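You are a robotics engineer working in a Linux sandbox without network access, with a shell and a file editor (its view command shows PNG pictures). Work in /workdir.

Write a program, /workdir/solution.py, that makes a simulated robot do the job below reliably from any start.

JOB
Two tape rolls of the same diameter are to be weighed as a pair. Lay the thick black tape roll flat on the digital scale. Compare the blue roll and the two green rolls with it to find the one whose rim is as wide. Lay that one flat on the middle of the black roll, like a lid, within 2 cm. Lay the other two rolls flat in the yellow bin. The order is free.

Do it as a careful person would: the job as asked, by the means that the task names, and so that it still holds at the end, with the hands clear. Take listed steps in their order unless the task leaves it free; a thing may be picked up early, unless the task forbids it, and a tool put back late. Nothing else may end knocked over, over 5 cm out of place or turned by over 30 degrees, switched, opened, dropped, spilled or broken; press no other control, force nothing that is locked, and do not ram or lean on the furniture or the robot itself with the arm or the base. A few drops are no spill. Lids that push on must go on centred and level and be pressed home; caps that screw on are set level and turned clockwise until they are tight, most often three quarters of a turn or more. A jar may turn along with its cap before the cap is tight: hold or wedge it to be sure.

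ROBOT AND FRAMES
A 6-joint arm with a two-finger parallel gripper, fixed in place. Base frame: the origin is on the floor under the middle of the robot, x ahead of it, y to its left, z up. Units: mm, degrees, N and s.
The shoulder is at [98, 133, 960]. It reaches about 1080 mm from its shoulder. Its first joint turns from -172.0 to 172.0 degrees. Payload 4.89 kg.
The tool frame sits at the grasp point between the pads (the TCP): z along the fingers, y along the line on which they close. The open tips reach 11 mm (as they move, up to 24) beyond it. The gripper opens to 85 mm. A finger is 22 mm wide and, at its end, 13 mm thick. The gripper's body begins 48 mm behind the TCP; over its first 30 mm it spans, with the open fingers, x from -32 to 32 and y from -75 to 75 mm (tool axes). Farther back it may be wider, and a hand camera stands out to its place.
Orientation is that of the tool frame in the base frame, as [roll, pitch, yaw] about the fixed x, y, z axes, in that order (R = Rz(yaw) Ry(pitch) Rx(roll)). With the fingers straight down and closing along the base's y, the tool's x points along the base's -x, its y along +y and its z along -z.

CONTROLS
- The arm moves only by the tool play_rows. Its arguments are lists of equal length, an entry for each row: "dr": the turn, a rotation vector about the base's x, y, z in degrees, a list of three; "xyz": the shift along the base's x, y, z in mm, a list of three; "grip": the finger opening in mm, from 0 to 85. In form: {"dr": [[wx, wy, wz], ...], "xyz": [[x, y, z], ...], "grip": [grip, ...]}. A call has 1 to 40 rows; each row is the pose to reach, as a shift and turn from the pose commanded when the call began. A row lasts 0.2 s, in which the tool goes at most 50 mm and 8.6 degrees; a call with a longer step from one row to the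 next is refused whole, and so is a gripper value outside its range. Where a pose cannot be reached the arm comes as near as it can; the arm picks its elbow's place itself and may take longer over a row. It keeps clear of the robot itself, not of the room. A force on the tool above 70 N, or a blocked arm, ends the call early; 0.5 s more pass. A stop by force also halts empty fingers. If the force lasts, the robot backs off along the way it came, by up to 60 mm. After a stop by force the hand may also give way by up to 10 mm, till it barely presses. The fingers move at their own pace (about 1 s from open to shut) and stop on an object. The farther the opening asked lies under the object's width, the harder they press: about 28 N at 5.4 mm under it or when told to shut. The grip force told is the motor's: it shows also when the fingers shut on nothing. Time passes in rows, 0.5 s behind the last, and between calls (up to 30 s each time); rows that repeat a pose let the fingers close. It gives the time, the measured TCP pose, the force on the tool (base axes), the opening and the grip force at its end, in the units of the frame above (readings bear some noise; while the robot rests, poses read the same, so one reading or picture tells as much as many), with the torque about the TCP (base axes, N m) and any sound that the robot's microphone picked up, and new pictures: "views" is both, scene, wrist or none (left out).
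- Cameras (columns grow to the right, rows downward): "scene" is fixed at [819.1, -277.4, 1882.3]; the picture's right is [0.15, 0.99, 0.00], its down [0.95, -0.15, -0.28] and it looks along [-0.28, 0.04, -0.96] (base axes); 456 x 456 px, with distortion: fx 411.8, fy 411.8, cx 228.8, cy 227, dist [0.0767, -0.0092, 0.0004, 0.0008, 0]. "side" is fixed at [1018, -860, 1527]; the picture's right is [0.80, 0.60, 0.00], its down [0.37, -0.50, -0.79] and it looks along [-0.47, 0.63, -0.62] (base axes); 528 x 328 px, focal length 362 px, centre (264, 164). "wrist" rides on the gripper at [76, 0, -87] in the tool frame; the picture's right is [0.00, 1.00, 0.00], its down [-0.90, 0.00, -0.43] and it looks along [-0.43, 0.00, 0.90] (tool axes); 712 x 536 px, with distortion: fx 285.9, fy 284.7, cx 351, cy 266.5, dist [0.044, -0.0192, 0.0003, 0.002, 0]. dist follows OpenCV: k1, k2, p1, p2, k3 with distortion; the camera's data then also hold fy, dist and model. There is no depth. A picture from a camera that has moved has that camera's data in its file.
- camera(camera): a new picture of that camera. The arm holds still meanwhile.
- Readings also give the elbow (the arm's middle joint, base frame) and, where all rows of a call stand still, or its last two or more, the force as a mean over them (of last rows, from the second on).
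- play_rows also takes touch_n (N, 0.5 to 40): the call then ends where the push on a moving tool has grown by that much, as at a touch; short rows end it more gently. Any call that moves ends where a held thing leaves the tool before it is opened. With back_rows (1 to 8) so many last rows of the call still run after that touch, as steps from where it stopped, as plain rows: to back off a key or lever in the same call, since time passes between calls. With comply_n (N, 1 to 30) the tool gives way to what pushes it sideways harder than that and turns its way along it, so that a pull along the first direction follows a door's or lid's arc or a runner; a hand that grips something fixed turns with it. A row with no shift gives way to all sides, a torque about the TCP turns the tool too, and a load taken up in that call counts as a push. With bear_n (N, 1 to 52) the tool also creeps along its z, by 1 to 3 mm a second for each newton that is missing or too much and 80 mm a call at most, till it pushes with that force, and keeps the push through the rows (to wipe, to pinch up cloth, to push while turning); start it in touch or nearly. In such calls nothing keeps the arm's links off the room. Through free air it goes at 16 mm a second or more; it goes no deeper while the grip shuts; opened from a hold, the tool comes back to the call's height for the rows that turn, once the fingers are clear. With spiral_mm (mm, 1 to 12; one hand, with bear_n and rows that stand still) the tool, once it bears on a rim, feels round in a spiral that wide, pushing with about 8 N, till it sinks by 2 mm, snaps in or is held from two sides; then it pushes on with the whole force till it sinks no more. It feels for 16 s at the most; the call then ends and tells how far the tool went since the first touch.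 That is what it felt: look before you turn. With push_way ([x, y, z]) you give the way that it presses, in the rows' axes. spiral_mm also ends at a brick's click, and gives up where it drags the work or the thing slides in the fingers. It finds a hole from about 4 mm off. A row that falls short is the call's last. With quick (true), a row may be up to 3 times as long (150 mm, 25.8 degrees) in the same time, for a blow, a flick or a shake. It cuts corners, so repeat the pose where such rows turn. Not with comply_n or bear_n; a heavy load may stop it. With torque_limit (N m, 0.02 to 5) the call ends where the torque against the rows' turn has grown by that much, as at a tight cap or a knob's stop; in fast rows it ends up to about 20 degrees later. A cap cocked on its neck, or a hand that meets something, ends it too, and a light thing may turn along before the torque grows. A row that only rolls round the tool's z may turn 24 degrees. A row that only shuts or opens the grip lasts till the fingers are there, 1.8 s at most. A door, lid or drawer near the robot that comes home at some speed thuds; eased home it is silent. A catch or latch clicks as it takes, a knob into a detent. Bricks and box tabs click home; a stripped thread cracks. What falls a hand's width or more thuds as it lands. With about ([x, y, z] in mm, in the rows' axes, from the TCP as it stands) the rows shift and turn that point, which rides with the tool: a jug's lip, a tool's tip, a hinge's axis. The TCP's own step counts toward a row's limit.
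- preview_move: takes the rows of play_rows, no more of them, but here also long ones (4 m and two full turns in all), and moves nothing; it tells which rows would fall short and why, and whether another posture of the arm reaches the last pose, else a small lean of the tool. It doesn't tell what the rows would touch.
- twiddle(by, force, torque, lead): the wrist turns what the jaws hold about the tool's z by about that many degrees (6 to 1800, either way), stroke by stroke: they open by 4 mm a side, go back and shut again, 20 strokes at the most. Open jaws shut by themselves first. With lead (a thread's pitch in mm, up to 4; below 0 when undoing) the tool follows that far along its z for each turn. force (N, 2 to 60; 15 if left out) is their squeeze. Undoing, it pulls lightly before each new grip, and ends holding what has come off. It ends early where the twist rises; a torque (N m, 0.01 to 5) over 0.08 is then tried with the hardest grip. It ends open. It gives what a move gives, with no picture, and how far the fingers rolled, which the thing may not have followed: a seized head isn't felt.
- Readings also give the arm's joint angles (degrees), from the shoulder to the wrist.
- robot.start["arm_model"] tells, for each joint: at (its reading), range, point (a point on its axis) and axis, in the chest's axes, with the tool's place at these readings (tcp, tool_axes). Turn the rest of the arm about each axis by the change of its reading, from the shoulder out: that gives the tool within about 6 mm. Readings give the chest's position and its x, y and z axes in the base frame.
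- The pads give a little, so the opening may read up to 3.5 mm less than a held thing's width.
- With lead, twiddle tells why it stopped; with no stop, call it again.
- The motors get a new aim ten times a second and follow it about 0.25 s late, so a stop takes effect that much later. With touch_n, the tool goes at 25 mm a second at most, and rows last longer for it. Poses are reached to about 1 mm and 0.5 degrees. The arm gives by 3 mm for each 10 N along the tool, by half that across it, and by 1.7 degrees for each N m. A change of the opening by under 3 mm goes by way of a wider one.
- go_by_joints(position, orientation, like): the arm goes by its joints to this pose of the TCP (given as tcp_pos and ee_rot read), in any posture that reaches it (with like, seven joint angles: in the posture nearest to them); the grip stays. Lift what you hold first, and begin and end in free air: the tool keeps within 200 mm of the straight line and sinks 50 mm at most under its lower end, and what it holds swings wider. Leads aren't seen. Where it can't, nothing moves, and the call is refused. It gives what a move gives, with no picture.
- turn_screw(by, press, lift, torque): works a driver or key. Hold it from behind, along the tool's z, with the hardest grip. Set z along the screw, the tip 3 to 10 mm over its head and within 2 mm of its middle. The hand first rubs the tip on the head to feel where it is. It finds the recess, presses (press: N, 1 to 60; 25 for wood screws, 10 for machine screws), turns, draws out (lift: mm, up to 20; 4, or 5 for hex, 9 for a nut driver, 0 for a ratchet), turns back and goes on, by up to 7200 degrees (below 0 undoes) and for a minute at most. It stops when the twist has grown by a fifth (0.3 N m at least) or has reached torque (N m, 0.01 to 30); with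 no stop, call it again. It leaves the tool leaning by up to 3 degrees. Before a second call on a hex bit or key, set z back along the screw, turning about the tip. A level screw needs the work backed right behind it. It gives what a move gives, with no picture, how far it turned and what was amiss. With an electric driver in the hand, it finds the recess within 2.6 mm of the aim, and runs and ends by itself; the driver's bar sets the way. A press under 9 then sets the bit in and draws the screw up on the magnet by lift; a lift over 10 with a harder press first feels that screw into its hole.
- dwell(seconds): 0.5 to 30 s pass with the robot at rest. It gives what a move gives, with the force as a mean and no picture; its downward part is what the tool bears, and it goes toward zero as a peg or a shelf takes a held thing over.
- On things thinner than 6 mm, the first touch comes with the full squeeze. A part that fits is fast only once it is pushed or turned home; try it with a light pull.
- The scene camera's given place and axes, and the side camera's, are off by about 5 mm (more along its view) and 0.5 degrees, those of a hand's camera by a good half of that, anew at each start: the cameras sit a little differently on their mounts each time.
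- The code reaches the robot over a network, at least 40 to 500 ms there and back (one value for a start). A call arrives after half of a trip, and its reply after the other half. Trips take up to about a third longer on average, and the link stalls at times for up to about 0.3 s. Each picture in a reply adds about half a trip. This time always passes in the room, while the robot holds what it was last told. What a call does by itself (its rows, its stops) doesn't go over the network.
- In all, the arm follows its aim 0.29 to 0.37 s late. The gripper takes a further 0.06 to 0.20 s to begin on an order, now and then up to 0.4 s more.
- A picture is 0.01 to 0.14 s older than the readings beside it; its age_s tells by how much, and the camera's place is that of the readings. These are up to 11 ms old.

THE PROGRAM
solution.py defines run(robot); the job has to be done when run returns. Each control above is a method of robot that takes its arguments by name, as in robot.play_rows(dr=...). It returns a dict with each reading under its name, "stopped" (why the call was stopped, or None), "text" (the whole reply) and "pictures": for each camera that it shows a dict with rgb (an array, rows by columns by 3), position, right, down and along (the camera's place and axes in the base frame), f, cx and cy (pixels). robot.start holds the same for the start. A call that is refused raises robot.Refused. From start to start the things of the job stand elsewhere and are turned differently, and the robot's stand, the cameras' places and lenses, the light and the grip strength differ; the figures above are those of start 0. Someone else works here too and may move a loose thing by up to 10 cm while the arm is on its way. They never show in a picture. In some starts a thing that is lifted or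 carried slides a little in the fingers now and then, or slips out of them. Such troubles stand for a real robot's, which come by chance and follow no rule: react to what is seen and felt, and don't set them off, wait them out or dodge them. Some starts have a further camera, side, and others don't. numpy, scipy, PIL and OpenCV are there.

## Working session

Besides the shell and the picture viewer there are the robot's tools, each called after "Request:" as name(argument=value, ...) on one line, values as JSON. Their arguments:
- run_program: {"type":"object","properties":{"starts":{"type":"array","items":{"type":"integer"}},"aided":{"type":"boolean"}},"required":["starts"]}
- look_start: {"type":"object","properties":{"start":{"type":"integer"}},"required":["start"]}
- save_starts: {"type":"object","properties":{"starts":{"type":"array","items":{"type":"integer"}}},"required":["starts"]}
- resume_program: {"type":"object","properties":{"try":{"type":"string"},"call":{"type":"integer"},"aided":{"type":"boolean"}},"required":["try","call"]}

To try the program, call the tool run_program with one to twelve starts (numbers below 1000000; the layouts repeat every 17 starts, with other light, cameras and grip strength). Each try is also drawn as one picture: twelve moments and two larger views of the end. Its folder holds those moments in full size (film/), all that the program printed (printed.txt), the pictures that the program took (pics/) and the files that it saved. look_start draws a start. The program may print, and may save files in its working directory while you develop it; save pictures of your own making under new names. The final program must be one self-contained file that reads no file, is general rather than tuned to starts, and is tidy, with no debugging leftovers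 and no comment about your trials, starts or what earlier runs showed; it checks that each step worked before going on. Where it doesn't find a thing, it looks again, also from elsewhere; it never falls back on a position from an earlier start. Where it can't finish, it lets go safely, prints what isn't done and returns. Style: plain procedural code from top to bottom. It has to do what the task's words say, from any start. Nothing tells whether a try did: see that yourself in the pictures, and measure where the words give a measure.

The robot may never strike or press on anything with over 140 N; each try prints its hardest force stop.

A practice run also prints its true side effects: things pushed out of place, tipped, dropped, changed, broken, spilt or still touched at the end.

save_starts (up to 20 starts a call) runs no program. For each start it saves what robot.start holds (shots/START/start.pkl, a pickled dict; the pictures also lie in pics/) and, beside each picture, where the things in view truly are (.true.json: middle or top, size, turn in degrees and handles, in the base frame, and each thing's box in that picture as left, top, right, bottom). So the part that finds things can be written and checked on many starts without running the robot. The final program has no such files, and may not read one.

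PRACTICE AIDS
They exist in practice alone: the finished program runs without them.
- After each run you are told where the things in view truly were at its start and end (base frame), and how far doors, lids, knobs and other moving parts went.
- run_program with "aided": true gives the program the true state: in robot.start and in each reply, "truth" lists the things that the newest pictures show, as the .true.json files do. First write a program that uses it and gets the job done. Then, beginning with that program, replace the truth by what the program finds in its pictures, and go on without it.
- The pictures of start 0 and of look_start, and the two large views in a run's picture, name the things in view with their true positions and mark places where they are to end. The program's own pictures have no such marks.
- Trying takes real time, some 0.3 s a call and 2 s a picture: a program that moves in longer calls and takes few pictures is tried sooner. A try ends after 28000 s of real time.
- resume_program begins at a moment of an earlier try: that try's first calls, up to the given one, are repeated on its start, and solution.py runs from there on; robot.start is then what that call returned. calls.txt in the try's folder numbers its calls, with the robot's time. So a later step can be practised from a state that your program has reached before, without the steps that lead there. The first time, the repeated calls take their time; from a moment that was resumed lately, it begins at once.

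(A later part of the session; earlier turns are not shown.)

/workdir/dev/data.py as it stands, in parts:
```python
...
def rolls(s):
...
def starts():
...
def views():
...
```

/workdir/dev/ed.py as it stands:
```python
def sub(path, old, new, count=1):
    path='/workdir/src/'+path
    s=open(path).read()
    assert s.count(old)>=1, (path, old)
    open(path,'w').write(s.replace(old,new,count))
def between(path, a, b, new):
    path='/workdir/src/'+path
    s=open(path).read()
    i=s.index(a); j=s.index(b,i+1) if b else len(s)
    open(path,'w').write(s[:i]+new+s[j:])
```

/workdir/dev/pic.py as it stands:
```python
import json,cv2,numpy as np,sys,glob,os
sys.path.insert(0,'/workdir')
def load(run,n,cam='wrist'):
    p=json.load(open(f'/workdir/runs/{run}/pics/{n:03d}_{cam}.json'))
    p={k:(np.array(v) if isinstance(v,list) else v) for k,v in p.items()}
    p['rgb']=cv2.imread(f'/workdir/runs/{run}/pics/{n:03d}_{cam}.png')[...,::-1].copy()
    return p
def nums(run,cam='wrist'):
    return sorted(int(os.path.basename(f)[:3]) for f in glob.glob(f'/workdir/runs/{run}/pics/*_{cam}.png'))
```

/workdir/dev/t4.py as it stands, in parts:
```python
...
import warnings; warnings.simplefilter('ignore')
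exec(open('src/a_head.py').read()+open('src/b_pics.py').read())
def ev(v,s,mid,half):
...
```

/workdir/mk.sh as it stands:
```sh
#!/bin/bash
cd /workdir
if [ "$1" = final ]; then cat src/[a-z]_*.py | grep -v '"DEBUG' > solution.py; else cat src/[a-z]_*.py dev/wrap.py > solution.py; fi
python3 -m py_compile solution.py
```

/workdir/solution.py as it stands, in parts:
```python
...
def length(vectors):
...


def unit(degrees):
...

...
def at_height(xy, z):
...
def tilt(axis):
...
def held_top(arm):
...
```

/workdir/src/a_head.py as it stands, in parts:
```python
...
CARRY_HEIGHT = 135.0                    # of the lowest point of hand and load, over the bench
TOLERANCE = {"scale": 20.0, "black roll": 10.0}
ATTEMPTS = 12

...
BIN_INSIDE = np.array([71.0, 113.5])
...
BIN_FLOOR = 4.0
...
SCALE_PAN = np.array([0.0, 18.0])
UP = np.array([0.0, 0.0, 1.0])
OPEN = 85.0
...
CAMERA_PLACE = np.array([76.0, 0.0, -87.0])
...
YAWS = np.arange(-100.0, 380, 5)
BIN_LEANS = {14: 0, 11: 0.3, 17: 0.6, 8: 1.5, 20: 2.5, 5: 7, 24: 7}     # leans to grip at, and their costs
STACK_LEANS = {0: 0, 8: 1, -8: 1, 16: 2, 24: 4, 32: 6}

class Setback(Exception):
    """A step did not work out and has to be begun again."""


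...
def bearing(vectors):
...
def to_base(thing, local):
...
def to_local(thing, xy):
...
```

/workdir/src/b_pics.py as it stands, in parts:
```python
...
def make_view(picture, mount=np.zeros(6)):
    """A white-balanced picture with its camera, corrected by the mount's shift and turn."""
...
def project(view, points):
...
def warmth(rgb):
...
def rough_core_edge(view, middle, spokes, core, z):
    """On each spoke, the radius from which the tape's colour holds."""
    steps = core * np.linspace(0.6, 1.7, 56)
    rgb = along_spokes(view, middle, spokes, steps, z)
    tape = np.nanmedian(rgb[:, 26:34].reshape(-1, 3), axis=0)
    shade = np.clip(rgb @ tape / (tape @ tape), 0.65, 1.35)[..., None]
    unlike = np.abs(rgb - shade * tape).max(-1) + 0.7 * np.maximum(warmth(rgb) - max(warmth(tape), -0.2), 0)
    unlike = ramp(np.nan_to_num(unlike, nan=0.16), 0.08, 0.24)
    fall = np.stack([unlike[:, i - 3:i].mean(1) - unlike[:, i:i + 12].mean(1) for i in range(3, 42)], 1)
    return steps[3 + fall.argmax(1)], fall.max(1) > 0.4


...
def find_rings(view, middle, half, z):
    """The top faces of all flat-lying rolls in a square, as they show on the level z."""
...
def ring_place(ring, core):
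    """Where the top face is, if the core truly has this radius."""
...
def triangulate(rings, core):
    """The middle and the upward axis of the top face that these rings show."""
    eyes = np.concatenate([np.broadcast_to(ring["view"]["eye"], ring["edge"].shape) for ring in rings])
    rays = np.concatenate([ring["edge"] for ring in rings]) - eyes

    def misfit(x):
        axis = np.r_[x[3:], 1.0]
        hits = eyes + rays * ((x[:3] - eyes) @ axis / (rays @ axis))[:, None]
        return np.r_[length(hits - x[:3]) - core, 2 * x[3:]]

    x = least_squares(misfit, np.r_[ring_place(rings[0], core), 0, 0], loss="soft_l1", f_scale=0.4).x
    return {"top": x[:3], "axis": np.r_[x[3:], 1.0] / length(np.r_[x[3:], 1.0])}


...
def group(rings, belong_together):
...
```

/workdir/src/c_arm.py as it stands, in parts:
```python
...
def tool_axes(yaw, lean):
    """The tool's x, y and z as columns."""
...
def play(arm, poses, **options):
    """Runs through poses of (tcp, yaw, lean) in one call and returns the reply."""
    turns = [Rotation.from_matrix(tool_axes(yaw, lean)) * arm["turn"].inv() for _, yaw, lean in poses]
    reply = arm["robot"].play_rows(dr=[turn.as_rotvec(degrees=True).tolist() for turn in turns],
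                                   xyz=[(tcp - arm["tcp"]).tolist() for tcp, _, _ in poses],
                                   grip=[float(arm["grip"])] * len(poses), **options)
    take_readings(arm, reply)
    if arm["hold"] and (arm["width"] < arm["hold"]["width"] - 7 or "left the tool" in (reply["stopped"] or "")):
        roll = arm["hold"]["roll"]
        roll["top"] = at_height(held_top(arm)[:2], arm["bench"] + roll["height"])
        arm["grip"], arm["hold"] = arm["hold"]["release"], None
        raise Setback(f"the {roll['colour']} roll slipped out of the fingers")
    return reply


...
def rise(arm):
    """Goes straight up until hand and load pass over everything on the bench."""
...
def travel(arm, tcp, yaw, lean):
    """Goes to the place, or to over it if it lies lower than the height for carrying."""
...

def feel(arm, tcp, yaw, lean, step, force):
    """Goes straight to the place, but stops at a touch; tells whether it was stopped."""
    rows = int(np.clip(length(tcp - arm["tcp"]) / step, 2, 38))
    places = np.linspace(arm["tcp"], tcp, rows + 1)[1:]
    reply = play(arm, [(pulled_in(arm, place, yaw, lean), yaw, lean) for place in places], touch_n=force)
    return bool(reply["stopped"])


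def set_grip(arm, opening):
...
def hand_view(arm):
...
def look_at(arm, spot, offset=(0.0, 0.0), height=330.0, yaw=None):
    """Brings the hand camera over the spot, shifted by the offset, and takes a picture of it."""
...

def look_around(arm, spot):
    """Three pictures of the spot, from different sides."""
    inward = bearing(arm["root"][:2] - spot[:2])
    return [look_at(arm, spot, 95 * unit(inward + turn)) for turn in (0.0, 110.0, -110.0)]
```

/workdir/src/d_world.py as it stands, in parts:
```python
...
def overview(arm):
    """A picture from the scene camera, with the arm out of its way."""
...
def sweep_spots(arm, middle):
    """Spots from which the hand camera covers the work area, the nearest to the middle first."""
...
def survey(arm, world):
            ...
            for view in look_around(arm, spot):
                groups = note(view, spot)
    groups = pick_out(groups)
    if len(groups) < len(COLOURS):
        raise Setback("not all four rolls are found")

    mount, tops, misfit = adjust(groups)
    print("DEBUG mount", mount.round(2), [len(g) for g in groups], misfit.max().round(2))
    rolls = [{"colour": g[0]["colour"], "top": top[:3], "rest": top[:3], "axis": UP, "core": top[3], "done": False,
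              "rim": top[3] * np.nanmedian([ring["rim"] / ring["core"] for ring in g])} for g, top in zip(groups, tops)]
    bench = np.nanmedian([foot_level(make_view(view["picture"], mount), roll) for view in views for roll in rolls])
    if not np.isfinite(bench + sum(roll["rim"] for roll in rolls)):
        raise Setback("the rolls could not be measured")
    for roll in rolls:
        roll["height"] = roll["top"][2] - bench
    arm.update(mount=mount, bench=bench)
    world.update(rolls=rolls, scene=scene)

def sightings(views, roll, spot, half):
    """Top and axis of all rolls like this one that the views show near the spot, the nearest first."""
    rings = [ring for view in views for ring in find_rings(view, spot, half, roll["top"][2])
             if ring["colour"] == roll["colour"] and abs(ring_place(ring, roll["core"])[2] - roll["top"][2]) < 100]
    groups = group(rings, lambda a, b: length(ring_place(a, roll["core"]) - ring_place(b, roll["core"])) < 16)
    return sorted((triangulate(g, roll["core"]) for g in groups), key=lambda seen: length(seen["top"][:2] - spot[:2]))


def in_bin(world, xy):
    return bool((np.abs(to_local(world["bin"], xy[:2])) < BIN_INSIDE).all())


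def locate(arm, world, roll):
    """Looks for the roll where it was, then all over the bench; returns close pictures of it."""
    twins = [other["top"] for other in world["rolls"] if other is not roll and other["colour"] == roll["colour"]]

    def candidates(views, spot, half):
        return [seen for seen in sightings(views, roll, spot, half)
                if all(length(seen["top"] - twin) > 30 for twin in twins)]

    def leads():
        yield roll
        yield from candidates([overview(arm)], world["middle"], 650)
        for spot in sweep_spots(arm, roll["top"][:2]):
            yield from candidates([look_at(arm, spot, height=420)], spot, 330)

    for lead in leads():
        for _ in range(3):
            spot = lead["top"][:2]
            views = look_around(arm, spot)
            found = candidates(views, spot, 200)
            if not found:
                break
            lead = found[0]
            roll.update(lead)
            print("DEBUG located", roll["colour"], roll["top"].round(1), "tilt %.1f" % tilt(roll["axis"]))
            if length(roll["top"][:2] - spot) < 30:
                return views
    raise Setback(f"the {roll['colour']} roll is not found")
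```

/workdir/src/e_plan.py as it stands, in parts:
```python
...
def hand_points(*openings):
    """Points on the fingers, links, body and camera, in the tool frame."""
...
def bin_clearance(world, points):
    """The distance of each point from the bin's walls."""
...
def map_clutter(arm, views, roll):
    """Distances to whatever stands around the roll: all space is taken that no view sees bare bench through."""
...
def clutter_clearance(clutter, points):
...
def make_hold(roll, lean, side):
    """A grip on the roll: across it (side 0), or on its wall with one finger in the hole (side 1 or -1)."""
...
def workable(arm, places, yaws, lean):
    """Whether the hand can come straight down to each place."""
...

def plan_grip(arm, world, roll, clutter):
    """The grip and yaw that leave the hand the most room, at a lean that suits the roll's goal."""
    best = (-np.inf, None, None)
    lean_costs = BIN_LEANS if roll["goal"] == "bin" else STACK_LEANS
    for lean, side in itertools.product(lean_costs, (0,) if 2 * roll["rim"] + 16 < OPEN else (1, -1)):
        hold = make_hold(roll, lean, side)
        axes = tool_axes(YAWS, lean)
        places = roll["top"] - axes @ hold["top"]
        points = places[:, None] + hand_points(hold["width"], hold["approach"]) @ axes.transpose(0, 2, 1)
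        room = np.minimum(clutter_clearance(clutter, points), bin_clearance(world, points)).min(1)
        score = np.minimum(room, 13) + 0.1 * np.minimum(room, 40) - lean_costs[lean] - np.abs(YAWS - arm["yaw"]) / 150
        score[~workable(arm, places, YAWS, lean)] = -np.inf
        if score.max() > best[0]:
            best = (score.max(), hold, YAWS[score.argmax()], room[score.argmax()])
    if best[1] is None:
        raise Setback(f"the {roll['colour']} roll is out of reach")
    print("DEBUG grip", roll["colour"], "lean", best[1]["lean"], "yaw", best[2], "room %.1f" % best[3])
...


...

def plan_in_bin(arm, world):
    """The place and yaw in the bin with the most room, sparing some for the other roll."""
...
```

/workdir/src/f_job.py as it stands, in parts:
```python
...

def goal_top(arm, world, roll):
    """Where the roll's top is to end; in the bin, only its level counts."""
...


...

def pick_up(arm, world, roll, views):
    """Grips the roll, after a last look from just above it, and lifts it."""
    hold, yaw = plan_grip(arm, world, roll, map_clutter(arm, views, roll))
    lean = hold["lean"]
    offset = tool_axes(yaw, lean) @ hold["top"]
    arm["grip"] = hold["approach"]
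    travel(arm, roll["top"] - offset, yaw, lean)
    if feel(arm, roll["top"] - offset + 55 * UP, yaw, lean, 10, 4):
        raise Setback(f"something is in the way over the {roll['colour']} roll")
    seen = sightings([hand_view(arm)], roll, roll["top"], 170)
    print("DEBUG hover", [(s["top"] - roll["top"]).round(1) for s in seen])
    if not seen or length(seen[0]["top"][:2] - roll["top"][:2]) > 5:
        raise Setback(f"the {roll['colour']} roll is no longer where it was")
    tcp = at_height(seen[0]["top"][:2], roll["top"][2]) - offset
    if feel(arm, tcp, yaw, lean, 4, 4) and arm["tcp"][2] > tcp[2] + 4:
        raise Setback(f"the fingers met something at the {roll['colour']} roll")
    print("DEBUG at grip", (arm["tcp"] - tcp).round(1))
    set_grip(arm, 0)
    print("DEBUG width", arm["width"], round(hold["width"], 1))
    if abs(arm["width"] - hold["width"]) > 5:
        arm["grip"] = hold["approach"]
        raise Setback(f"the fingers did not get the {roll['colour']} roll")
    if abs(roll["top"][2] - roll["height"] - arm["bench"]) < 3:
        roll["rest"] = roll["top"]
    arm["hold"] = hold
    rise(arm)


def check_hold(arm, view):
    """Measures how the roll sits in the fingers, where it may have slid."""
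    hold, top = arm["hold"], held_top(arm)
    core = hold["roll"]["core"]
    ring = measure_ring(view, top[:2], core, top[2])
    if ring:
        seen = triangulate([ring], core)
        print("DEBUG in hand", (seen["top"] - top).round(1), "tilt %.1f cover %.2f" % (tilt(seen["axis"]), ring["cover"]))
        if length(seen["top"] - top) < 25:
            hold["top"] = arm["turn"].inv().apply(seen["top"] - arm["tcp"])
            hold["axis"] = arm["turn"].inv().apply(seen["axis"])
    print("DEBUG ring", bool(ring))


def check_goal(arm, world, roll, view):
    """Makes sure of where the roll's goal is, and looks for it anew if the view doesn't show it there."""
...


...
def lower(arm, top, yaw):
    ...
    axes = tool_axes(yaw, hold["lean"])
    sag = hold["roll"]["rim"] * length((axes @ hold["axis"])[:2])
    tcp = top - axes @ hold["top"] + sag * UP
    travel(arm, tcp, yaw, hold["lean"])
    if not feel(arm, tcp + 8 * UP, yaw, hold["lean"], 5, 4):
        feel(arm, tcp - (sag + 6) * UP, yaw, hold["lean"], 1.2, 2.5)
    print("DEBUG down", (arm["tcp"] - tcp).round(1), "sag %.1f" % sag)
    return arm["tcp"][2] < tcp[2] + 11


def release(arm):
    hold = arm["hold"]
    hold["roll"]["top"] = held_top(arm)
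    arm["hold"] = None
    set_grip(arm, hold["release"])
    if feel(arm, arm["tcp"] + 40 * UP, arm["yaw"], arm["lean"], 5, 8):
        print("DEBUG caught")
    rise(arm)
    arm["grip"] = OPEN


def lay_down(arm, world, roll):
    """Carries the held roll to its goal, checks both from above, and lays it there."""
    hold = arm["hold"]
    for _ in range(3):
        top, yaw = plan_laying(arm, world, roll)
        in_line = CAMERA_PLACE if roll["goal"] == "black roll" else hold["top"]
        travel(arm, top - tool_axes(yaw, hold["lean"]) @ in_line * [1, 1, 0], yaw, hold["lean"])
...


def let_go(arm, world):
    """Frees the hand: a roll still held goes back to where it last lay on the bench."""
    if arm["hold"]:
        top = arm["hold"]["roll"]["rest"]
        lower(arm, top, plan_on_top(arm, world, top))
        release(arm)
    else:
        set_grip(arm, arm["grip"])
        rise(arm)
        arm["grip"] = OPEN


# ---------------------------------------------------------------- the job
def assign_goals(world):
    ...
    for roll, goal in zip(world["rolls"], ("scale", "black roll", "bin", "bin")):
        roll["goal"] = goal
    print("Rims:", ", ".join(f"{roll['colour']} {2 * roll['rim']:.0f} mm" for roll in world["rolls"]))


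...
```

View /workdir/dev/m2.png

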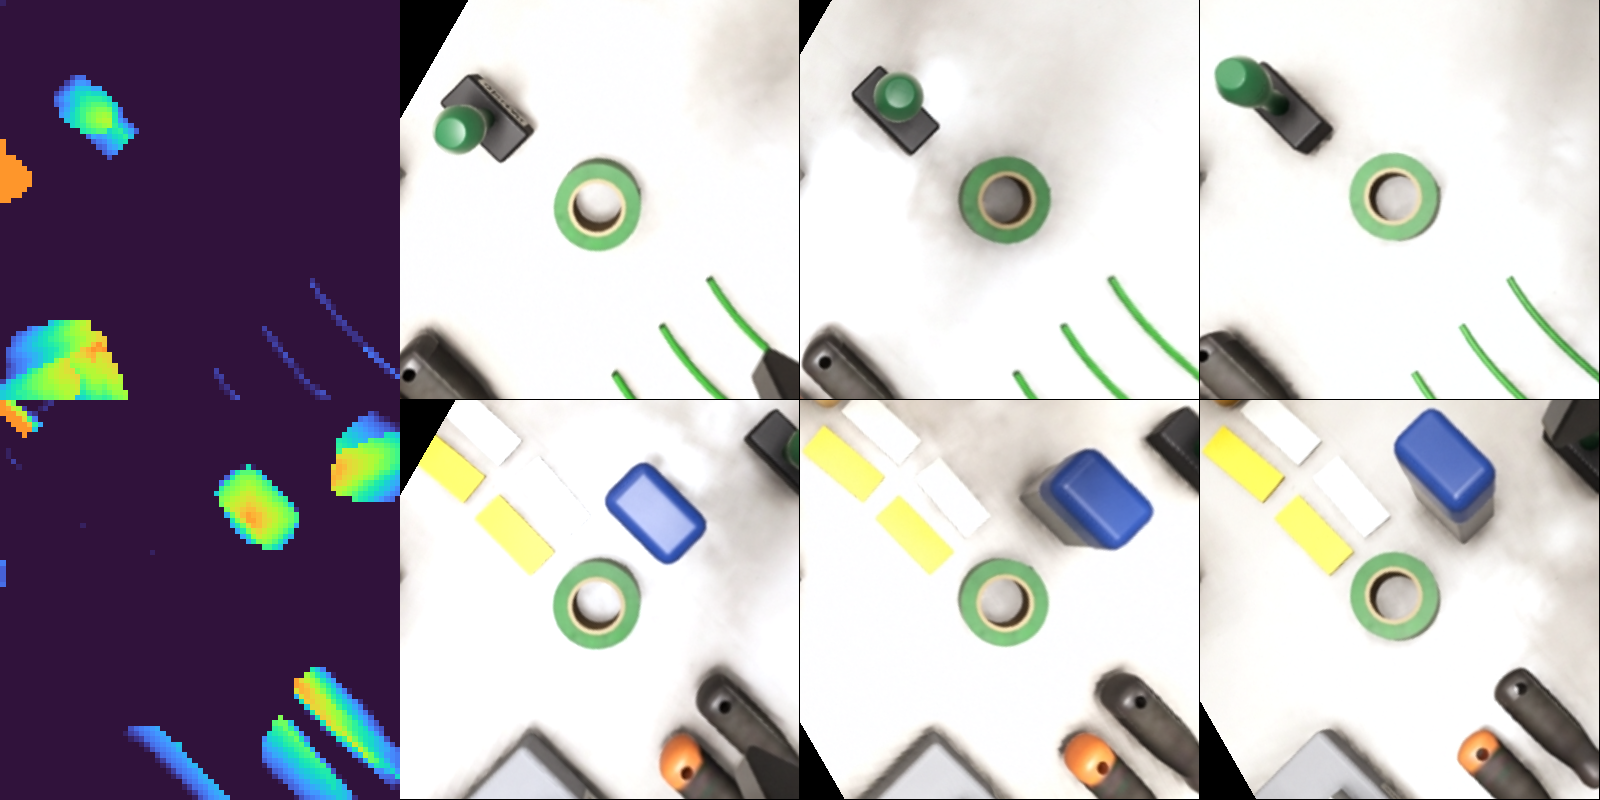

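```bash
cd /workdir && python3 - <<'E'
import sys;sys.path.insert(0,'/workdir/dev')
from ed import *
between('d_world.py','def sightings','def in_bin','''def sightings(views, roll, spot, half, tilts=(0,)):
    """Top and axis of all rolls like this one that the views show near the spot, the nearest first.

    A roll that lies aslant is found by tipping the cameras about the spot until it seems level.
    """
    pivot = at_height(spot[:2], roll["top"][2])
    found = []
    for angle in tilts:
        for side in np.linspace(0, 360, int(np.ceil(24 * np.sin(np.radians(angle)) ** 0.7)) or 1, endpoint=False):
            turn = Rotation.from_rotvec(at_height(angle * unit(side), 0.0), degrees=True)
            tipped = [dict(view, eye=pivot + turn.apply(view["eye"] - pivot), axes=turn.apply(view["axes"]))
                      for view in views]
            rings = [dict(ring, place=ring_place(ring, roll["core"])) for view in tipped
                     if view["eye"][2] > pivot[2] + 50 for ring in find_rings(view, pivot, half, pivot[2])]
            rings = [ring for ring in rings if ring["colour"] == roll["colour"] and abs(ring["place"][2] - pivot[2]) < 100]
            for rings in group(rings, lambda a, b: length(a["place"] - b["place"]) < 16):
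                top, axis = triangulate(rings, roll["core"])
                found.append({"top": pivot + turn.inv().apply(top - pivot), "axis": turn.inv().apply(axis),
                              "cover": sum(ring["cover"] for ring in rings) / len(views)})
    found.sort(key=lambda seen: -seen["cover"])
    found = [seen for k, seen in enumerate(found) if all(length(seen["top"] - other["top"]) > 45 for other in found[:k])]
    return sorted(found, key=lambda seen: length(seen["top"][:2] - spot[:2]))


''')
sub('b_pics.py','''    return {"top": x[:3], "axis": np.r_[x[3:], 1.0] / length(np.r_[x[3:], 1.0])}''','''    return x[:3], np.r_[x[3:], 1.0] / length(np.r_[x[3:], 1.0])''')
between('f_job.py','def check_hold','def check_goal','''def check_hold(arm, view):
    """Measures how the roll sits in the fingers, where it may have sagged or slid."""
    hold, top = arm["hold"], held_top(arm)
    for seen in sightings([view], dict(hold["roll"], top=top), top, 100, tilts=(0, 7, 15)):
        print("DEBUG in hand", (seen["top"] - top).round(1), "tilt %.1f cover %.2f" % (tilt(seen["axis"]), seen["cover"]))
        if length(seen["top"] - top) < 25 and seen["cover"] > 0.6:
            hold["top"] = arm["turn"].inv().apply(seen["top"] - arm["tcp"])
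            hold["axis"] = arm["turn"].inv().apply(seen["axis"])


''')
E
./mk.sh; cat > dev/t10.py <<'E'
import sys,time;sys.path.insert(0,'dev')
from data import *
from pic import *
from solution import *
print=__builtins__.print
import warnings; warnings.simplefilter('ignore')
N=[0,0]
def ev(pic,s,tag,verbose):
    v=make_view(pic); t=time.time(); rs=find_rings(v,np.array([650,-250.]),650,875.); t=time.time()-t
    txt=[];used=set()
    for c,xy,R,z in rolls(s):
        hit=None
        for k,r in enumerate(rs):
            f=(v['eye'][2]-z)/(v['eye'][2]-875); p=v['eye']+(r['point']-v['eye'])*f
            if np.linalg.norm(p[:2]-xy)<30: hit=(r,p,f);used.add(k)
        u=project(v,np.r_[xy,z])
        if hit:
            N[0]+=1;N[1]+=hit[0]['cover']
            r,p,f=hit; txt.append(f"{c[:3]}{'' if c==r['colour'] else '!!'} e{np.linalg.norm(p[:2]-xy):.0f} c{r['cover']:.1f}")
        elif 20<u[0]<v['image'].shape[1]-20 and 20<u[1]<(290 if tag=='w' else v['image'].shape[0]-20): txt.append(f'{c} MISS {u.round()}')
    txt+=[f"FALSE {r['colour']} {r['point'].round()} {r['core']:.0f} {r['cover']:.1f}" for k,r in enumerate(rs) if k not in used]
    l=' | '.join(txt)
    if verbose or 'MISS' in l or 'FALSE' in l or '!!' in l: print(s,tag,f'{t:.1f}s',l)
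for s,d in starts():
    ev(d['pictures']['scene'],s,'s',0);ev(d['pictures']['wrist'],s,'w',0)
for s,o in views():
    for r in o[1:]: ev(r['pictures']['wrist'],s,'w',0)
print(N[0],N[1]/N[0])
mount=np.array([2.33,-1.21,-0.08,-0.19,0.13,0.15])
for n,mid,z,c in ((109,(339,-312),1010.5,'blue'),(48,(415,-375),1031,'black')):
    view=make_view(load('005_start0',n),mount);t=time.time()
    top=np.r_[mid,z]
    print([(s['top'].round(1),tilt(s['axis']).round(1),s['cover']) for s in sightings([view],{'top':top,'colour':c,'core':41.2},top,100,(0,7,15))],time.time()-t)
E
python3 dev/t10.py
```

```text
0 s 1.3s bla e7 c1.0 | blu e8 c1.0 | green MISS [257. 338.] | green MISS [167. 381.]
1 s 1.2s bla e11 c1.0 | blu e12 c1.0 | green MISS [293. 272.] | gre e8 c1.0 | FALSE green [1162. -320.  875.] 20 0.4
2 s 1.2s bla e7 c1.0 | blu e7 c1.0 | green MISS [324. 331.] | green MISS [357. 186.]
4 s 1.2s bla e9 c1.0 | blu e12 c1.0 | green MISS [176. 238.] | green MISS [232. 298.]
6 s 1.2s bla e3 c1.0 | blu e3 c1.0 | gre e4 c1.0 | green MISS [170. 277.]
7 s 1.2s bla e11 c1.0 | blu e12 c1.0 | green MISS [304. 200.] | green MISS [354. 270.]
9 s 1.2s bla e4 c1.0 | blu e5 c1.0 | green MISS [286. 291.] | gre e3 c1.0
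10 s 1.2s bla e9 c1.0 | blu e10 c1.0 | green MISS [129. 254.] | green MISS [172. 376.]
12 s 1.1s bla e13 c1.0 | blu e16 c1.0 | gre e14 c1.0 | green MISS [298. 231.]
13 s 1.1s bla e3 c1.0 | blu e4 c1.0 | green MISS [181. 167.] | green MISS [123. 124.]
14 s 1.1s bla e7 c1.0 | blu e5 c1.0 | green MISS [201. 276.] | green MISS [312. 333.]
18 s 1.3s bla e4 c1.0 | blu e5 c1.0 | green MISS [282. 167.] | green MISS [357. 219.]
305 0.9462659380692169
[(array([ 338.9, -310.5, 1009.5]), np.float64(0.6), 0.7916666666666666)] 2.8998467922210693
[(array([ 419.2, -370.2, 1025.1]), np.float64(6.6), 0.5833333333333334)] 2.30937123298645
```

```bash
cd /workdir && python3 - <<'E'
import sys;sys.path.insert(0,'/workdir/dev')
from ed import *
sub('b_pics.py','''    shade = np.clip(rgb @ tape / (tape @ tape), 0.65, 1.35)[..., None]
    unlike = np.abs(rgb - shade * tape).max(-1) + 0.7 * np.maximum(warmth(rgb) - max(warmth(tape), -0.2), 0)
''','''    shade = np.clip(rgb @ tape / (tape @ tape), 0.65, 1.35 if tape.mean() < 0.45 else 1.0)[..., None]
    unlike = np.abs(rgb - shade * tape).max(-1) + 0.7 * np.maximum(warmth(rgb) - max(warmth(tape), -0.45), 0)
''')
E
./mk.sh; python3 dev/t10.py
```

```text
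332 0.9491716867469879
[(array([ 338.9, -310.5, 1009.5]), np.float64(0.6), 0.7916666666666666)] 2.9808638095855713
[(array([ 419.2, -370.2, 1025.1]), np.float64(6.6), 0.5833333333333334)] 2.1103720664978027
```

```bash
cd /workdir && python3 - <<'E'
import sys;sys.path.insert(0,'/workdir/dev')
from ed import *
between('e_plan.py','def plan_grip','def plan_in_bin','''def camera_ahead(hold, axes, way):
    """How well the camera leads the held roll along this way: 1 ahead, -1 behind."""
    return unit(bearing(axes @ (CAMERA_PLACE - hold["top"]))) @ unit(bearing(way))


def plan_grip(arm, world, roll, clutter):
    """The hold, yaw and lean that leave the hand the most room and suit the roll's goal."""
    slant = tilt(roll["axis"])
    downhill = bearing(roll["axis"]) + np.array([-360, 0, 360])
    ways = [(YAWS, 0.0)] if slant < 8 else [(downhill, -slant), (downhill + 180, slant)]
    lean_costs = BIN_LEANS if roll["goal"] == "bin" else STACK_LEANS
    sides = (0,) if 2 * roll["rim"] + 16 < OPEN else (1, -1)
    options = []
    for (yaws, extra), lean, side in itertools.product(ways, lean_costs, sides):
        hold = make_hold(roll, lean, side)
        axes = tool_axes(yaws, lean + extra)
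        places = roll["top"] - axes @ hold["top"]
        points = places[:, None] + hand_points(hold["width"], hold["approach"]) @ axes.transpose(0, 2, 1)
        room = np.min([clutter_clearance(clutter, points), bin_clearance(world, points),
                       5 * (points[..., 2] - arm["bench"])], axis=(0, 2))
        score = np.minimum(room, 13) + 0.1 * np.minimum(room, 40) - lean_costs[lean] - np.abs(yaws - arm["yaw"]) / 150
        if roll["goal"] == "black roll":
            score += 3 * camera_ahead(hold, axes, goal_top(arm, world, roll) - roll["top"])
        fits = workable(arm, places, yaws, lean + extra) & (abs(lean + extra) < 60)
        options += [(score[k], hold, yaws[k], lean + extra, room[k]) for k in np.flatnonzero(fits)]
    if not options:
        raise Setback(f"the {roll['colour']} roll is out of reach")
    best = max(options, key=lambda option: option[0])
    print("DEBUG grip", roll["colour"], "hold lean", best[1]["lean"], "yaw %.0f lean %.0f room %.1f" % best[2:])
    return best[1:4]


def plan_on_top(arm, world, top):
    """The yaw for laying the held roll down with its top at this place."""
    hold = arm["hold"]
    axes = tool_axes(YAWS, hold["lean"])
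    places = top - axes @ hold["top"]
    points = places[:, None] + hand_points(hold["release"]) @ axes.transpose(0, 2, 1)
    room = bin_clearance(world, points).min(1)
    score = np.minimum(room, 25) - np.abs(YAWS - arm["yaw"]) / 40
    if hold["roll"]["goal"] == "black roll":
        score += 4 * camera_ahead(hold, axes, top - hold["roll"]["top"])
    fits = workable(arm, places, YAWS, hold["lean"]) & (room > 3)
    if not fits.any():
        raise Setback("there is no room to lay the roll down")
    return YAWS[fits][score[fits].argmax()]


''')
between('a_head.py','BIN_LEANS','\n\nclass Setback','''BIN_LEANS = {14: 0, 11: 0.3, 17: 0.6, 8: 1.5, 20: 2.5, 5: 7, 24: 7, 34: 15, -12: 15}     # leans and their costs
STACK_LEANS = {0: 0, 8: 1, -8: 1, 16: 2, 24: 4, 32: 6}
''')
between('c_arm.py','def look_around','# ----','') if False else None
sub('c_arm.py','''    return [look_at(arm, spot, 95 * unit(inward + turn)) for turn in (0.0, 110.0, -110.0)]''',
'''    return [look_at(arm, spot, 100 * unit(inward + turn)) for turn in (0.0, 115.0, -115.0)]''')
between('d_world.py','def in_bin',None,'''def in_bin(world, xy):
    return bool((np.abs(to_local(world["bin"], xy[:2])) < BIN_INSIDE).all())


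def candidates(world, views, roll, spot, half, tilts=(0,)):
    """The sightings that are not known to be of another roll of the same colour."""
    twins = [other["top"] for other in world["rolls"] if other is not roll and other["colour"] == roll["colour"]]
    return [seen for seen in sightings(views, roll, spot, half, tilts)
            if all(length(seen["top"] - twin) > 17 for twin in twins)]


def locate(arm, world, roll):
    """Looks for the roll where it was, then all over the bench; returns close pictures of it."""

    def leads():
        yield roll["top"]
        yield from (seen["top"] for seen in candidates(world, [overview(arm)], roll, world["middle"], 650))
        for spot in sweep_spots(arm, roll["top"][:2]):
            views = [look_at(arm, spot, height=420)]
            yield from (seen["top"] for seen in candidates(world, views, roll, spot, 330, tilts=(0, 25)))

    for spot in leads():
        for _ in range(3):
            views = look_around(arm, spot)
            found = candidates(world, views, roll, spot, 220)
            if not found or (found[0]["cover"] < 0.6 and length(found[0]["top"][:2] - spot[:2]) < 30):
                found = candidates(world, views, roll, spot, 160, tilts=(0, 14, 28, 42, 56))
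            if not found:
                break
            roll.update(top=found[0]["top"], axis=found[0]["axis"])
            print("DEBUG located", roll["colour"], roll["top"].round(1), "tilt %.1f cover %.2f" % (tilt(roll["axis"]), found[0]["cover"]))
            if length(roll["top"][:2] - spot[:2]) < 30:
                return views
            spot = roll["top"]
    raise Setback(f"the {roll['colour']} roll is not found")


def goal_top(arm, world, roll):
    """Where the roll's top is to end; in the bin, only its level counts."""
    if roll["goal"] == "scale":
        return at_height(to_base(world["scale"], SCALE_PAN), world["scale"]["top"] + roll["height"])
    if roll["goal"] == "black roll":
        return world["rolls"][0]["top"] + roll["height"] * UP
    return at_height(world["bin"]["xy"], arm["bench"] + BIN_FLOOR + roll["height"])


def lies_right(arm, world, roll):
    off = roll["top"] - goal_top(arm, world, roll)
    placed = in_bin(world, roll["top"]) if roll["goal"] == "bin" else length(off[:2]) < TOLERANCE[roll["goal"]]
    return placed and abs(off[2]) < 4 and tilt(roll["axis"]) < 6


def confirm(arm, world, roll):
    """Tells whether one picture from above shows the roll lying right."""
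    found = candidates(world, [look_at(arm, roll["top"], height=280)], roll, roll["top"], 130)
    print("DEBUG confirm", roll["colour"], [(s["top"].round(1), tilt(s["axis"]).round(1), round(s["cover"], 2)) for s in found])
    if not found or found[0]["cover"] < 0.8:
        return False
    roll.update(top=found[0]["top"], axis=found[0]["axis"])
    return lies_right(arm, world, roll)


''')
between('f_job.py','def goal_top','def check_hold','''def pick_up(arm, world, roll, views):
    """Grips the roll, after a last look from just above it, and lifts it."""
    hold, yaw, lean = plan_grip(arm, world, roll, map_clutter(arm, views, roll))
    offset = tool_axes(yaw, lean) @ hold["top"]
    hover = roll["top"] - offset + 55 * (roll["axis"] if hold["top"][1] else UP)
    arm["grip"] = hold["approach"]
    travel(arm, hover, yaw, lean)
    if feel(arm, hover, yaw, lean, 10):
        raise Setback(f"something is in the way over the {roll['colour']} roll")
    seen = candidates(world, [hand_view(arm)], roll, roll["top"], 170, tilts={0, round(tilt(roll["axis"]) / 12) * 12})
    print("DEBUG hover", [(s["top"] - roll["top"]).round(1) for s in seen])
    if not seen or length(seen[0]["top"][:2] - roll["top"][:2]) > 5:
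        roll["top"] = seen[0]["top"] if seen else roll["top"]
        raise Setback(f"the {roll['colour']} roll is no longer where it was")
    tcp = at_height(seen[0]["top"][:2], roll["top"][2]) - offset
    if feel(arm, tcp, yaw, lean, 4) and length(arm["tcp"] - tcp) > 4:
        raise Setback(f"the fingers met something at the {roll['colour']} roll")
    print("DEBUG at grip", (arm["tcp"] - tcp).round(1))
    set_grip(arm, 0)
    print("DEBUG width", arm["width"], round(hold["width"], 1))
    if abs(arm["width"] - hold["width"]) > 5:
        arm["grip"] = hold["approach"]
        raise Setback(f"the fingers did not get the {roll['colour']} roll")
    arm["hold"] = hold
    rise(arm)


''')
sub('f_job.py','seen["cover"] > 0.6','seen["cover"] > 0.7')
between('f_job.py','    sag = hold','def release','''    sag = hold["roll"]["rim"] * length((axes @ hold["axis"])[:2])
    tcp = top - axes @ hold["top"]
    travel(arm, tcp, yaw, hold["lean"])
    touched = feel(arm, tcp + (sag + 8) * UP, yaw, hold["lean"], 5) or feel(arm, tcp - 8 * UP, yaw, hold["lean"], 1.5)
    print("DEBUG down", (arm["tcp"] - tcp).round(1), "sag %.1f" % sag, touched)
    return touched and arm["tcp"][2] < tcp[2] + sag + 10


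''')
sub('f_job.py','''    if feel(arm, arm["tcp"] + 40 * UP, arm["yaw"], arm["lean"], 5, 8):
        print("DEBUG caught")
    rise(arm)
    arm["grip"] = OPEN
''','''    withdraw(arm)
''')
sub('f_job.py','def release(arm):','''def withdraw(arm):
    """Opens the fingers as far as was asked last, and draws the empty hand up out of a narrow place."""
    if arm["tcp"][2] < arm["bench"] + CARRY_HEIGHT:
        set_grip(arm, arm["grip"])
        feel(arm, arm["tcp"] + 35 * UP, arm["yaw"], arm["lean"], 5)
        rise(arm)
    arm["grip"] = OPEN


def release(arm):''')
sub('f_job.py','''    arm["hold"] = None
    set_grip(arm, hold["release"])
''','''    arm["grip"], arm["hold"] = hold["release"], None
''')
sub('f_job.py','''        top = arm["hold"]["roll"]["rest"]
''','''        roll = arm["hold"]["roll"]
        top = at_height(roll["rest"], arm["bench"] + roll["height"])
''')
sub('f_job.py','''    else:
        set_grip(arm, arm["grip"])
        rise(arm)
        arm["grip"] = OPEN
''','''    else:
        withdraw(arm)
''')
sub('f_job.py','a roll still held goes back to where it last lay on the bench.','a roll still held is laid on a place of the bench that has been cleared.')
sub('f_job.py','''        roll["goal"] = goal
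''','''        roll.update(goal=goal, rest=(black if goal == "bin" else roll)["top"][:2])
''')
sub('d_world.py','"top": top[:3], "rest": top[:3], ','"top": top[:3], ')
sub('f_job.py','''                lay_down(arm, world, roll)
                return False
    for roll in world["rolls"][1:]:
        locate(arm, world, roll)
        roll["done"] = lies_right(arm, world, roll)
''','''                lay_down(arm, world, roll)
                roll["done"] = confirm(arm, world, roll)
                return False
    for roll in world["rolls"][1:]:
        roll["done"] = confirm(arm, world, roll)
''')
sub('c_arm.py','def feel(arm, tcp, yaw, lean, step, force):','def feel(arm, tcp, yaw, lean, step):')
sub('c_arm.py','touch_n=force','touch_n=TOUCH')
sub('a_head.py','ATTEMPTS = 12','ATTEMPTS = 20\nTOUCH = 5.0')
E
./mk.sh; cat src/f_job.py | sed -n 1,175p >/dev/null
```

```text
(no output)
```

Request:
run_program(starts=[1,4,6,11], aided=true)

```text
start 1: the program ran to its end; ended at 330 s after 129 calls; force stops 0; side effects: none; picture: runs/006_start1/film.png
truly, at the start (base frame, mm): duct tape middle [625.0, -205.0, 874.0], turned -134.0 degrees; digital scale pan top [345.0, -444.0, 868.0], turned -135.0 degrees; masking tape middle [732.0, -50.0, 862.0], turned -55.0 degrees; insulating tape middle [743.0, -290.0, 859.0], turned 82.0 degrees; done bin top [482.0, -655.0, 854.0], turned -153.0 degrees; insulating tape middle [821.0, -528.0, 859.0], turned -101.0 degrees; digital scale middle [333.0, -431.0, 859.0], turned -135.0 degrees; digital scale tare button middle [233.0, -409.0, 869.0], slid to -0.0 (shut 0.0, open 2.0); finished parts bin middle [482.0, -655.0, 905.0], turned -153.0 degrees
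truly, at the end (base frame, mm): duct tape middle [343.0, -443.0, 892.0], turned -133.0 degrees; digital scale pan top [345.0, -444.0, 868.0], turned -135.0 degrees; masking tape middle [343.0, -443.0, 928.0], turned -71.0 degrees; insulating tape middle [469.0, -692.0, 863.0], turned 49.0 degrees; done bin top [482.0, -655.0, 854.0], turned -153.0 degrees; insulating tape middle [495.0, -622.0, 863.0], turned 6.0 degrees; digital scale middle [333.0, -431.0, 859.0], turned -135.0 degrees; digital scale tare button middle [233.0, -409.0, 869.0], slid to -0.0 (shut 0.0, open 2.0); finished parts bin middle [482.0, -655.0, 905.0], turned -153.0 degrees
truly, parts that move: digital scale tare button slides from 0 (shut) to 2 (open) mm: -0 at the start, -0 to -0 on the way, -0 at the end; heater's switch turns from 0 (shut) to 90 (open) degrees: 0 at the start, 0 to 0 on the way, 0 at the end; printer lid turns from 0 (shut) to 88 (open) degrees: -0 at the start, -0 to -0 on the way, -0 at the end; PRINT key slides from 0 (shut) to 3 (open) mm: -0 at the start, -0 to -0 on the way, -0 at the end; printer's switch turns from 0 (shut) to 90 (open) degrees: 0 at the start, 0 to 0 on the way, 0 at the end
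Rims: black 114 mm, blue 111 mm, green 61 mm, green 61 mm
Setback: the black roll is no longer where it was
Done.

start 4: the program ran to its end; ended at 315 s after 136 calls; force stops 0; side effects: none; picture: runs/006_start4/film.png
truly, at the start (base frame, mm): duct tape middle [566.0, -104.0, 874.0], turned 162.0 degrees; digital scale pan top [416.0, -373.0, 868.0], turned -135.0 degrees; masking tape middle [797.0, 43.0, 862.0], turned 81.0 degrees; insulating tape middle [603.0, -400.0, 859.0], turned 147.0 degrees; done bin top [573.0, -587.0, 854.0], turned 45.0 degrees; insulating tape middle [726.0, -226.0, 859.0], turned 149.0 degrees; digital scale middle [403.0, -360.0, 859.0], turned -135.0 degrees; digital scale tare button middle [303.0, -339.0, 869.0], slid to -0.0 (shut 0.0, open 2.0); finished parts bin middle [573.0, -587.0, 905.0], turned 45.0 degrees
truly, at the end (base frame, mm): duct tape middle [416.0, -374.0, 892.0], turned 162.0 degrees; digital scale pan top [416.0, -373.0, 868.0], turned -135.0 degrees; masking tape middle [416.0, -375.0, 928.0], turned 80.0 degrees; insulating tape middle [577.0, -550.0, 863.0], turned -31.0 degrees; done bin top [573.0, -587.0, 854.0], turned 45.0 degrees; insulating tape middle [574.0, -627.0, 863.0], turned 79.0 degrees; digital scale middle [403.0, -360.0, 859.0], turned -135.0 degrees; digital scale tare button middle [303.0, -339.0, 869.0], slid to -0.0 (shut 0.0, open 2.0); finished parts bin middle [573.0, -587.0, 905.0], turned 45.0 degrees
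truly, parts that move: digital scale tare button slides from 0 (shut) to 2 (open) mm: -0 at the start, -0 to -0 on the way, -0 at the end; PRINT key slides from 0 (shut) to 3 (open) mm: -0 at the start, -0 to -0 on the way, -0 at the end; printer's switch turns from 0 (shut) to 90 (open) degrees: 0 at the start, 0 to 0 on the way, 0 at the end; printer lid turns from 0 (shut) to 88 (open) degrees: -0 at the start, -0 to -0 on the way, -0 at the end; heater's switch turns from 0 (shut) to 90 (open) degrees: 0 at the start, 0 to 0 on the way, 0 at the end
Rims: black 115 mm, blue 112 mm, green 62 mm, green 62 mm
Setback: the fingers met something at the green roll
Done.

start 6: the program ran to its end; ended at 329 s after 132 calls; force stops 0; side effects: none; picture: runs/006_start6/film.png
truly, at the start (base frame, mm): duct tape middle [519.0, -287.0, 874.0], turned 86.0 degrees; digital scale pan top [416.0, -444.0, 868.0], turned -135.0 degrees; masking tape middle [770.0, -3.0, 862.0], turned 80.0 degrees; insulating tape middle [641.0, -410.0, 859.0], turned -127.0 degrees; done bin top [565.0, -577.0, 854.0], turned -41.0 degrees; insulating tape middle [731.0, -221.0, 859.0], turned 107.0 degrees; digital scale middle [403.0, -431.0, 859.0], turned -135.0 degrees; digital scale tare button middle [304.0, -409.0, 869.0], slid to -0.0 (shut 0.0, open 2.0); finished parts bin middle [565.0, -577.0, 905.0], turned -41.0 degrees
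truly, at the end (base frame, mm): duct tape middle [417.0, -443.0, 892.0], turned 79.0 degrees; digital scale pan top [416.0, -444.0, 868.0], turned -135.0 degrees; masking tape middle [416.0, -445.0, 928.0], turned 69.0 degrees; insulating tape middle [525.0, -580.0, 863.0], turned 168.0 degrees; done bin top [565.0, -577.0, 854.0], turned -41.0 degrees; insulating tape middle [602.0, -576.0, 863.0], turned -154.0 degrees; digital scale middle [403.0, -431.0, 859.0], turned -135.0 degrees; digital scale tare button middle [304.0, -409.0, 869.0], slid to -0.0 (shut 0.0, open 2.0); finished parts bin middle [565.0, -577.0, 905.0], turned -41.0 degrees
truly, parts that move: digital scale tare button slides from 0 (shut) to 2 (open) mm: -0 at the start, -0 to -0 on the way, -0 at the end; PRINT key slides from 0 (shut) to 3 (open) mm: -0 at the start, -0 to -0 on the way, -0 at the end; printer's switch turns from 0 (shut) to 90 (open) degrees: 0 at the start, 0 to 0 on the way, 0 at the end; printer lid turns from 0 (shut) to 88 (open) degrees: -0 at the start, -0 to -0 on the way, -0 at the end
Rims: black 115 mm, blue 112 mm, green 62 mm, green 62 mm
Setback: the black roll is no longer where it was
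Done.

start 11: the program ran to its end; ended at 368 s after 161 calls; force stops 0; side effects: none; picture: runs/006_start11/film.png
truly, at the start (base frame, mm): duct tape middle [509.0, -226.0, 874.0], turned 142.0 degrees; digital scale pan top [416.0, -444.0, 868.0], turned -135.0 degrees; masking tape middle [810.0, 11.0, 862.0], turned 1.0 degrees; insulating tape middle [869.0, -481.0, 859.0], turned -37.0 degrees; done bin top [542.0, -599.0, 854.0], turned 136.0 degrees; insulating tape middle [797.0, -275.0, 859.0], turned -142.0 degrees; digital scale tare button middle [304.0, -409.0, 869.0], slid to -0.0 (shut 0.0, open 2.0); digital scale middle [403.0, -431.0, 859.0], turned -135.0 degrees
truly, at the end (base frame, mm): duct tape middle [415.0, -445.0, 892.0], turned 127.0 degrees; digital scale pan top [416.0, -444.0, 868.0], turned -135.0 degrees; masking tape middle [415.0, -446.0, 928.0], turned -35.0 degrees; insulating tape middle [540.0, -562.0, 863.0], turned 83.0 degrees; done bin top [542.0, -599.0, 854.0], turned 136.0 degrees; insulating tape middle [544.0, -637.0, 863.0], turned -89.0 degrees; digital scale tare button middle [304.0, -409.0, 869.0], slid to -0.0 (shut 0.0, open 2.0); digital scale middle [403.0, -431.0, 859.0], turned -135.0 degrees
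truly, parts that move: digital scale tare button slides from 0 (shut) to 2 (open) mm: -0 at the start, -0 to -0 on the way, -0 at the end; PRINT key slides from 0 (shut) to 3 (open) mm: -0 at the start, -0 to -0 on the way, -0 at the end; printer's switch turns from 0 (shut) to 90 (open) degrees: 0 at the start, 0 to 0 on the way, 0 at the end; printer lid turns from 0 (shut) to 88 (open) degrees: -0 at the start, -0 to -0 on the way, -0 at the end; heater's switch turns from 0 (shut) to 90 (open) degrees: 0 at the start, 0 to 0 on the way, 0 at the end
Rims: black 115 mm, blue 111 mm, green 62 mm, green 61 mm
Setback: the black roll slipped out of the fingers
Setback: the blue roll slipped out of the fingers
Setback: the green roll slipped out of the fingers
Done.
```

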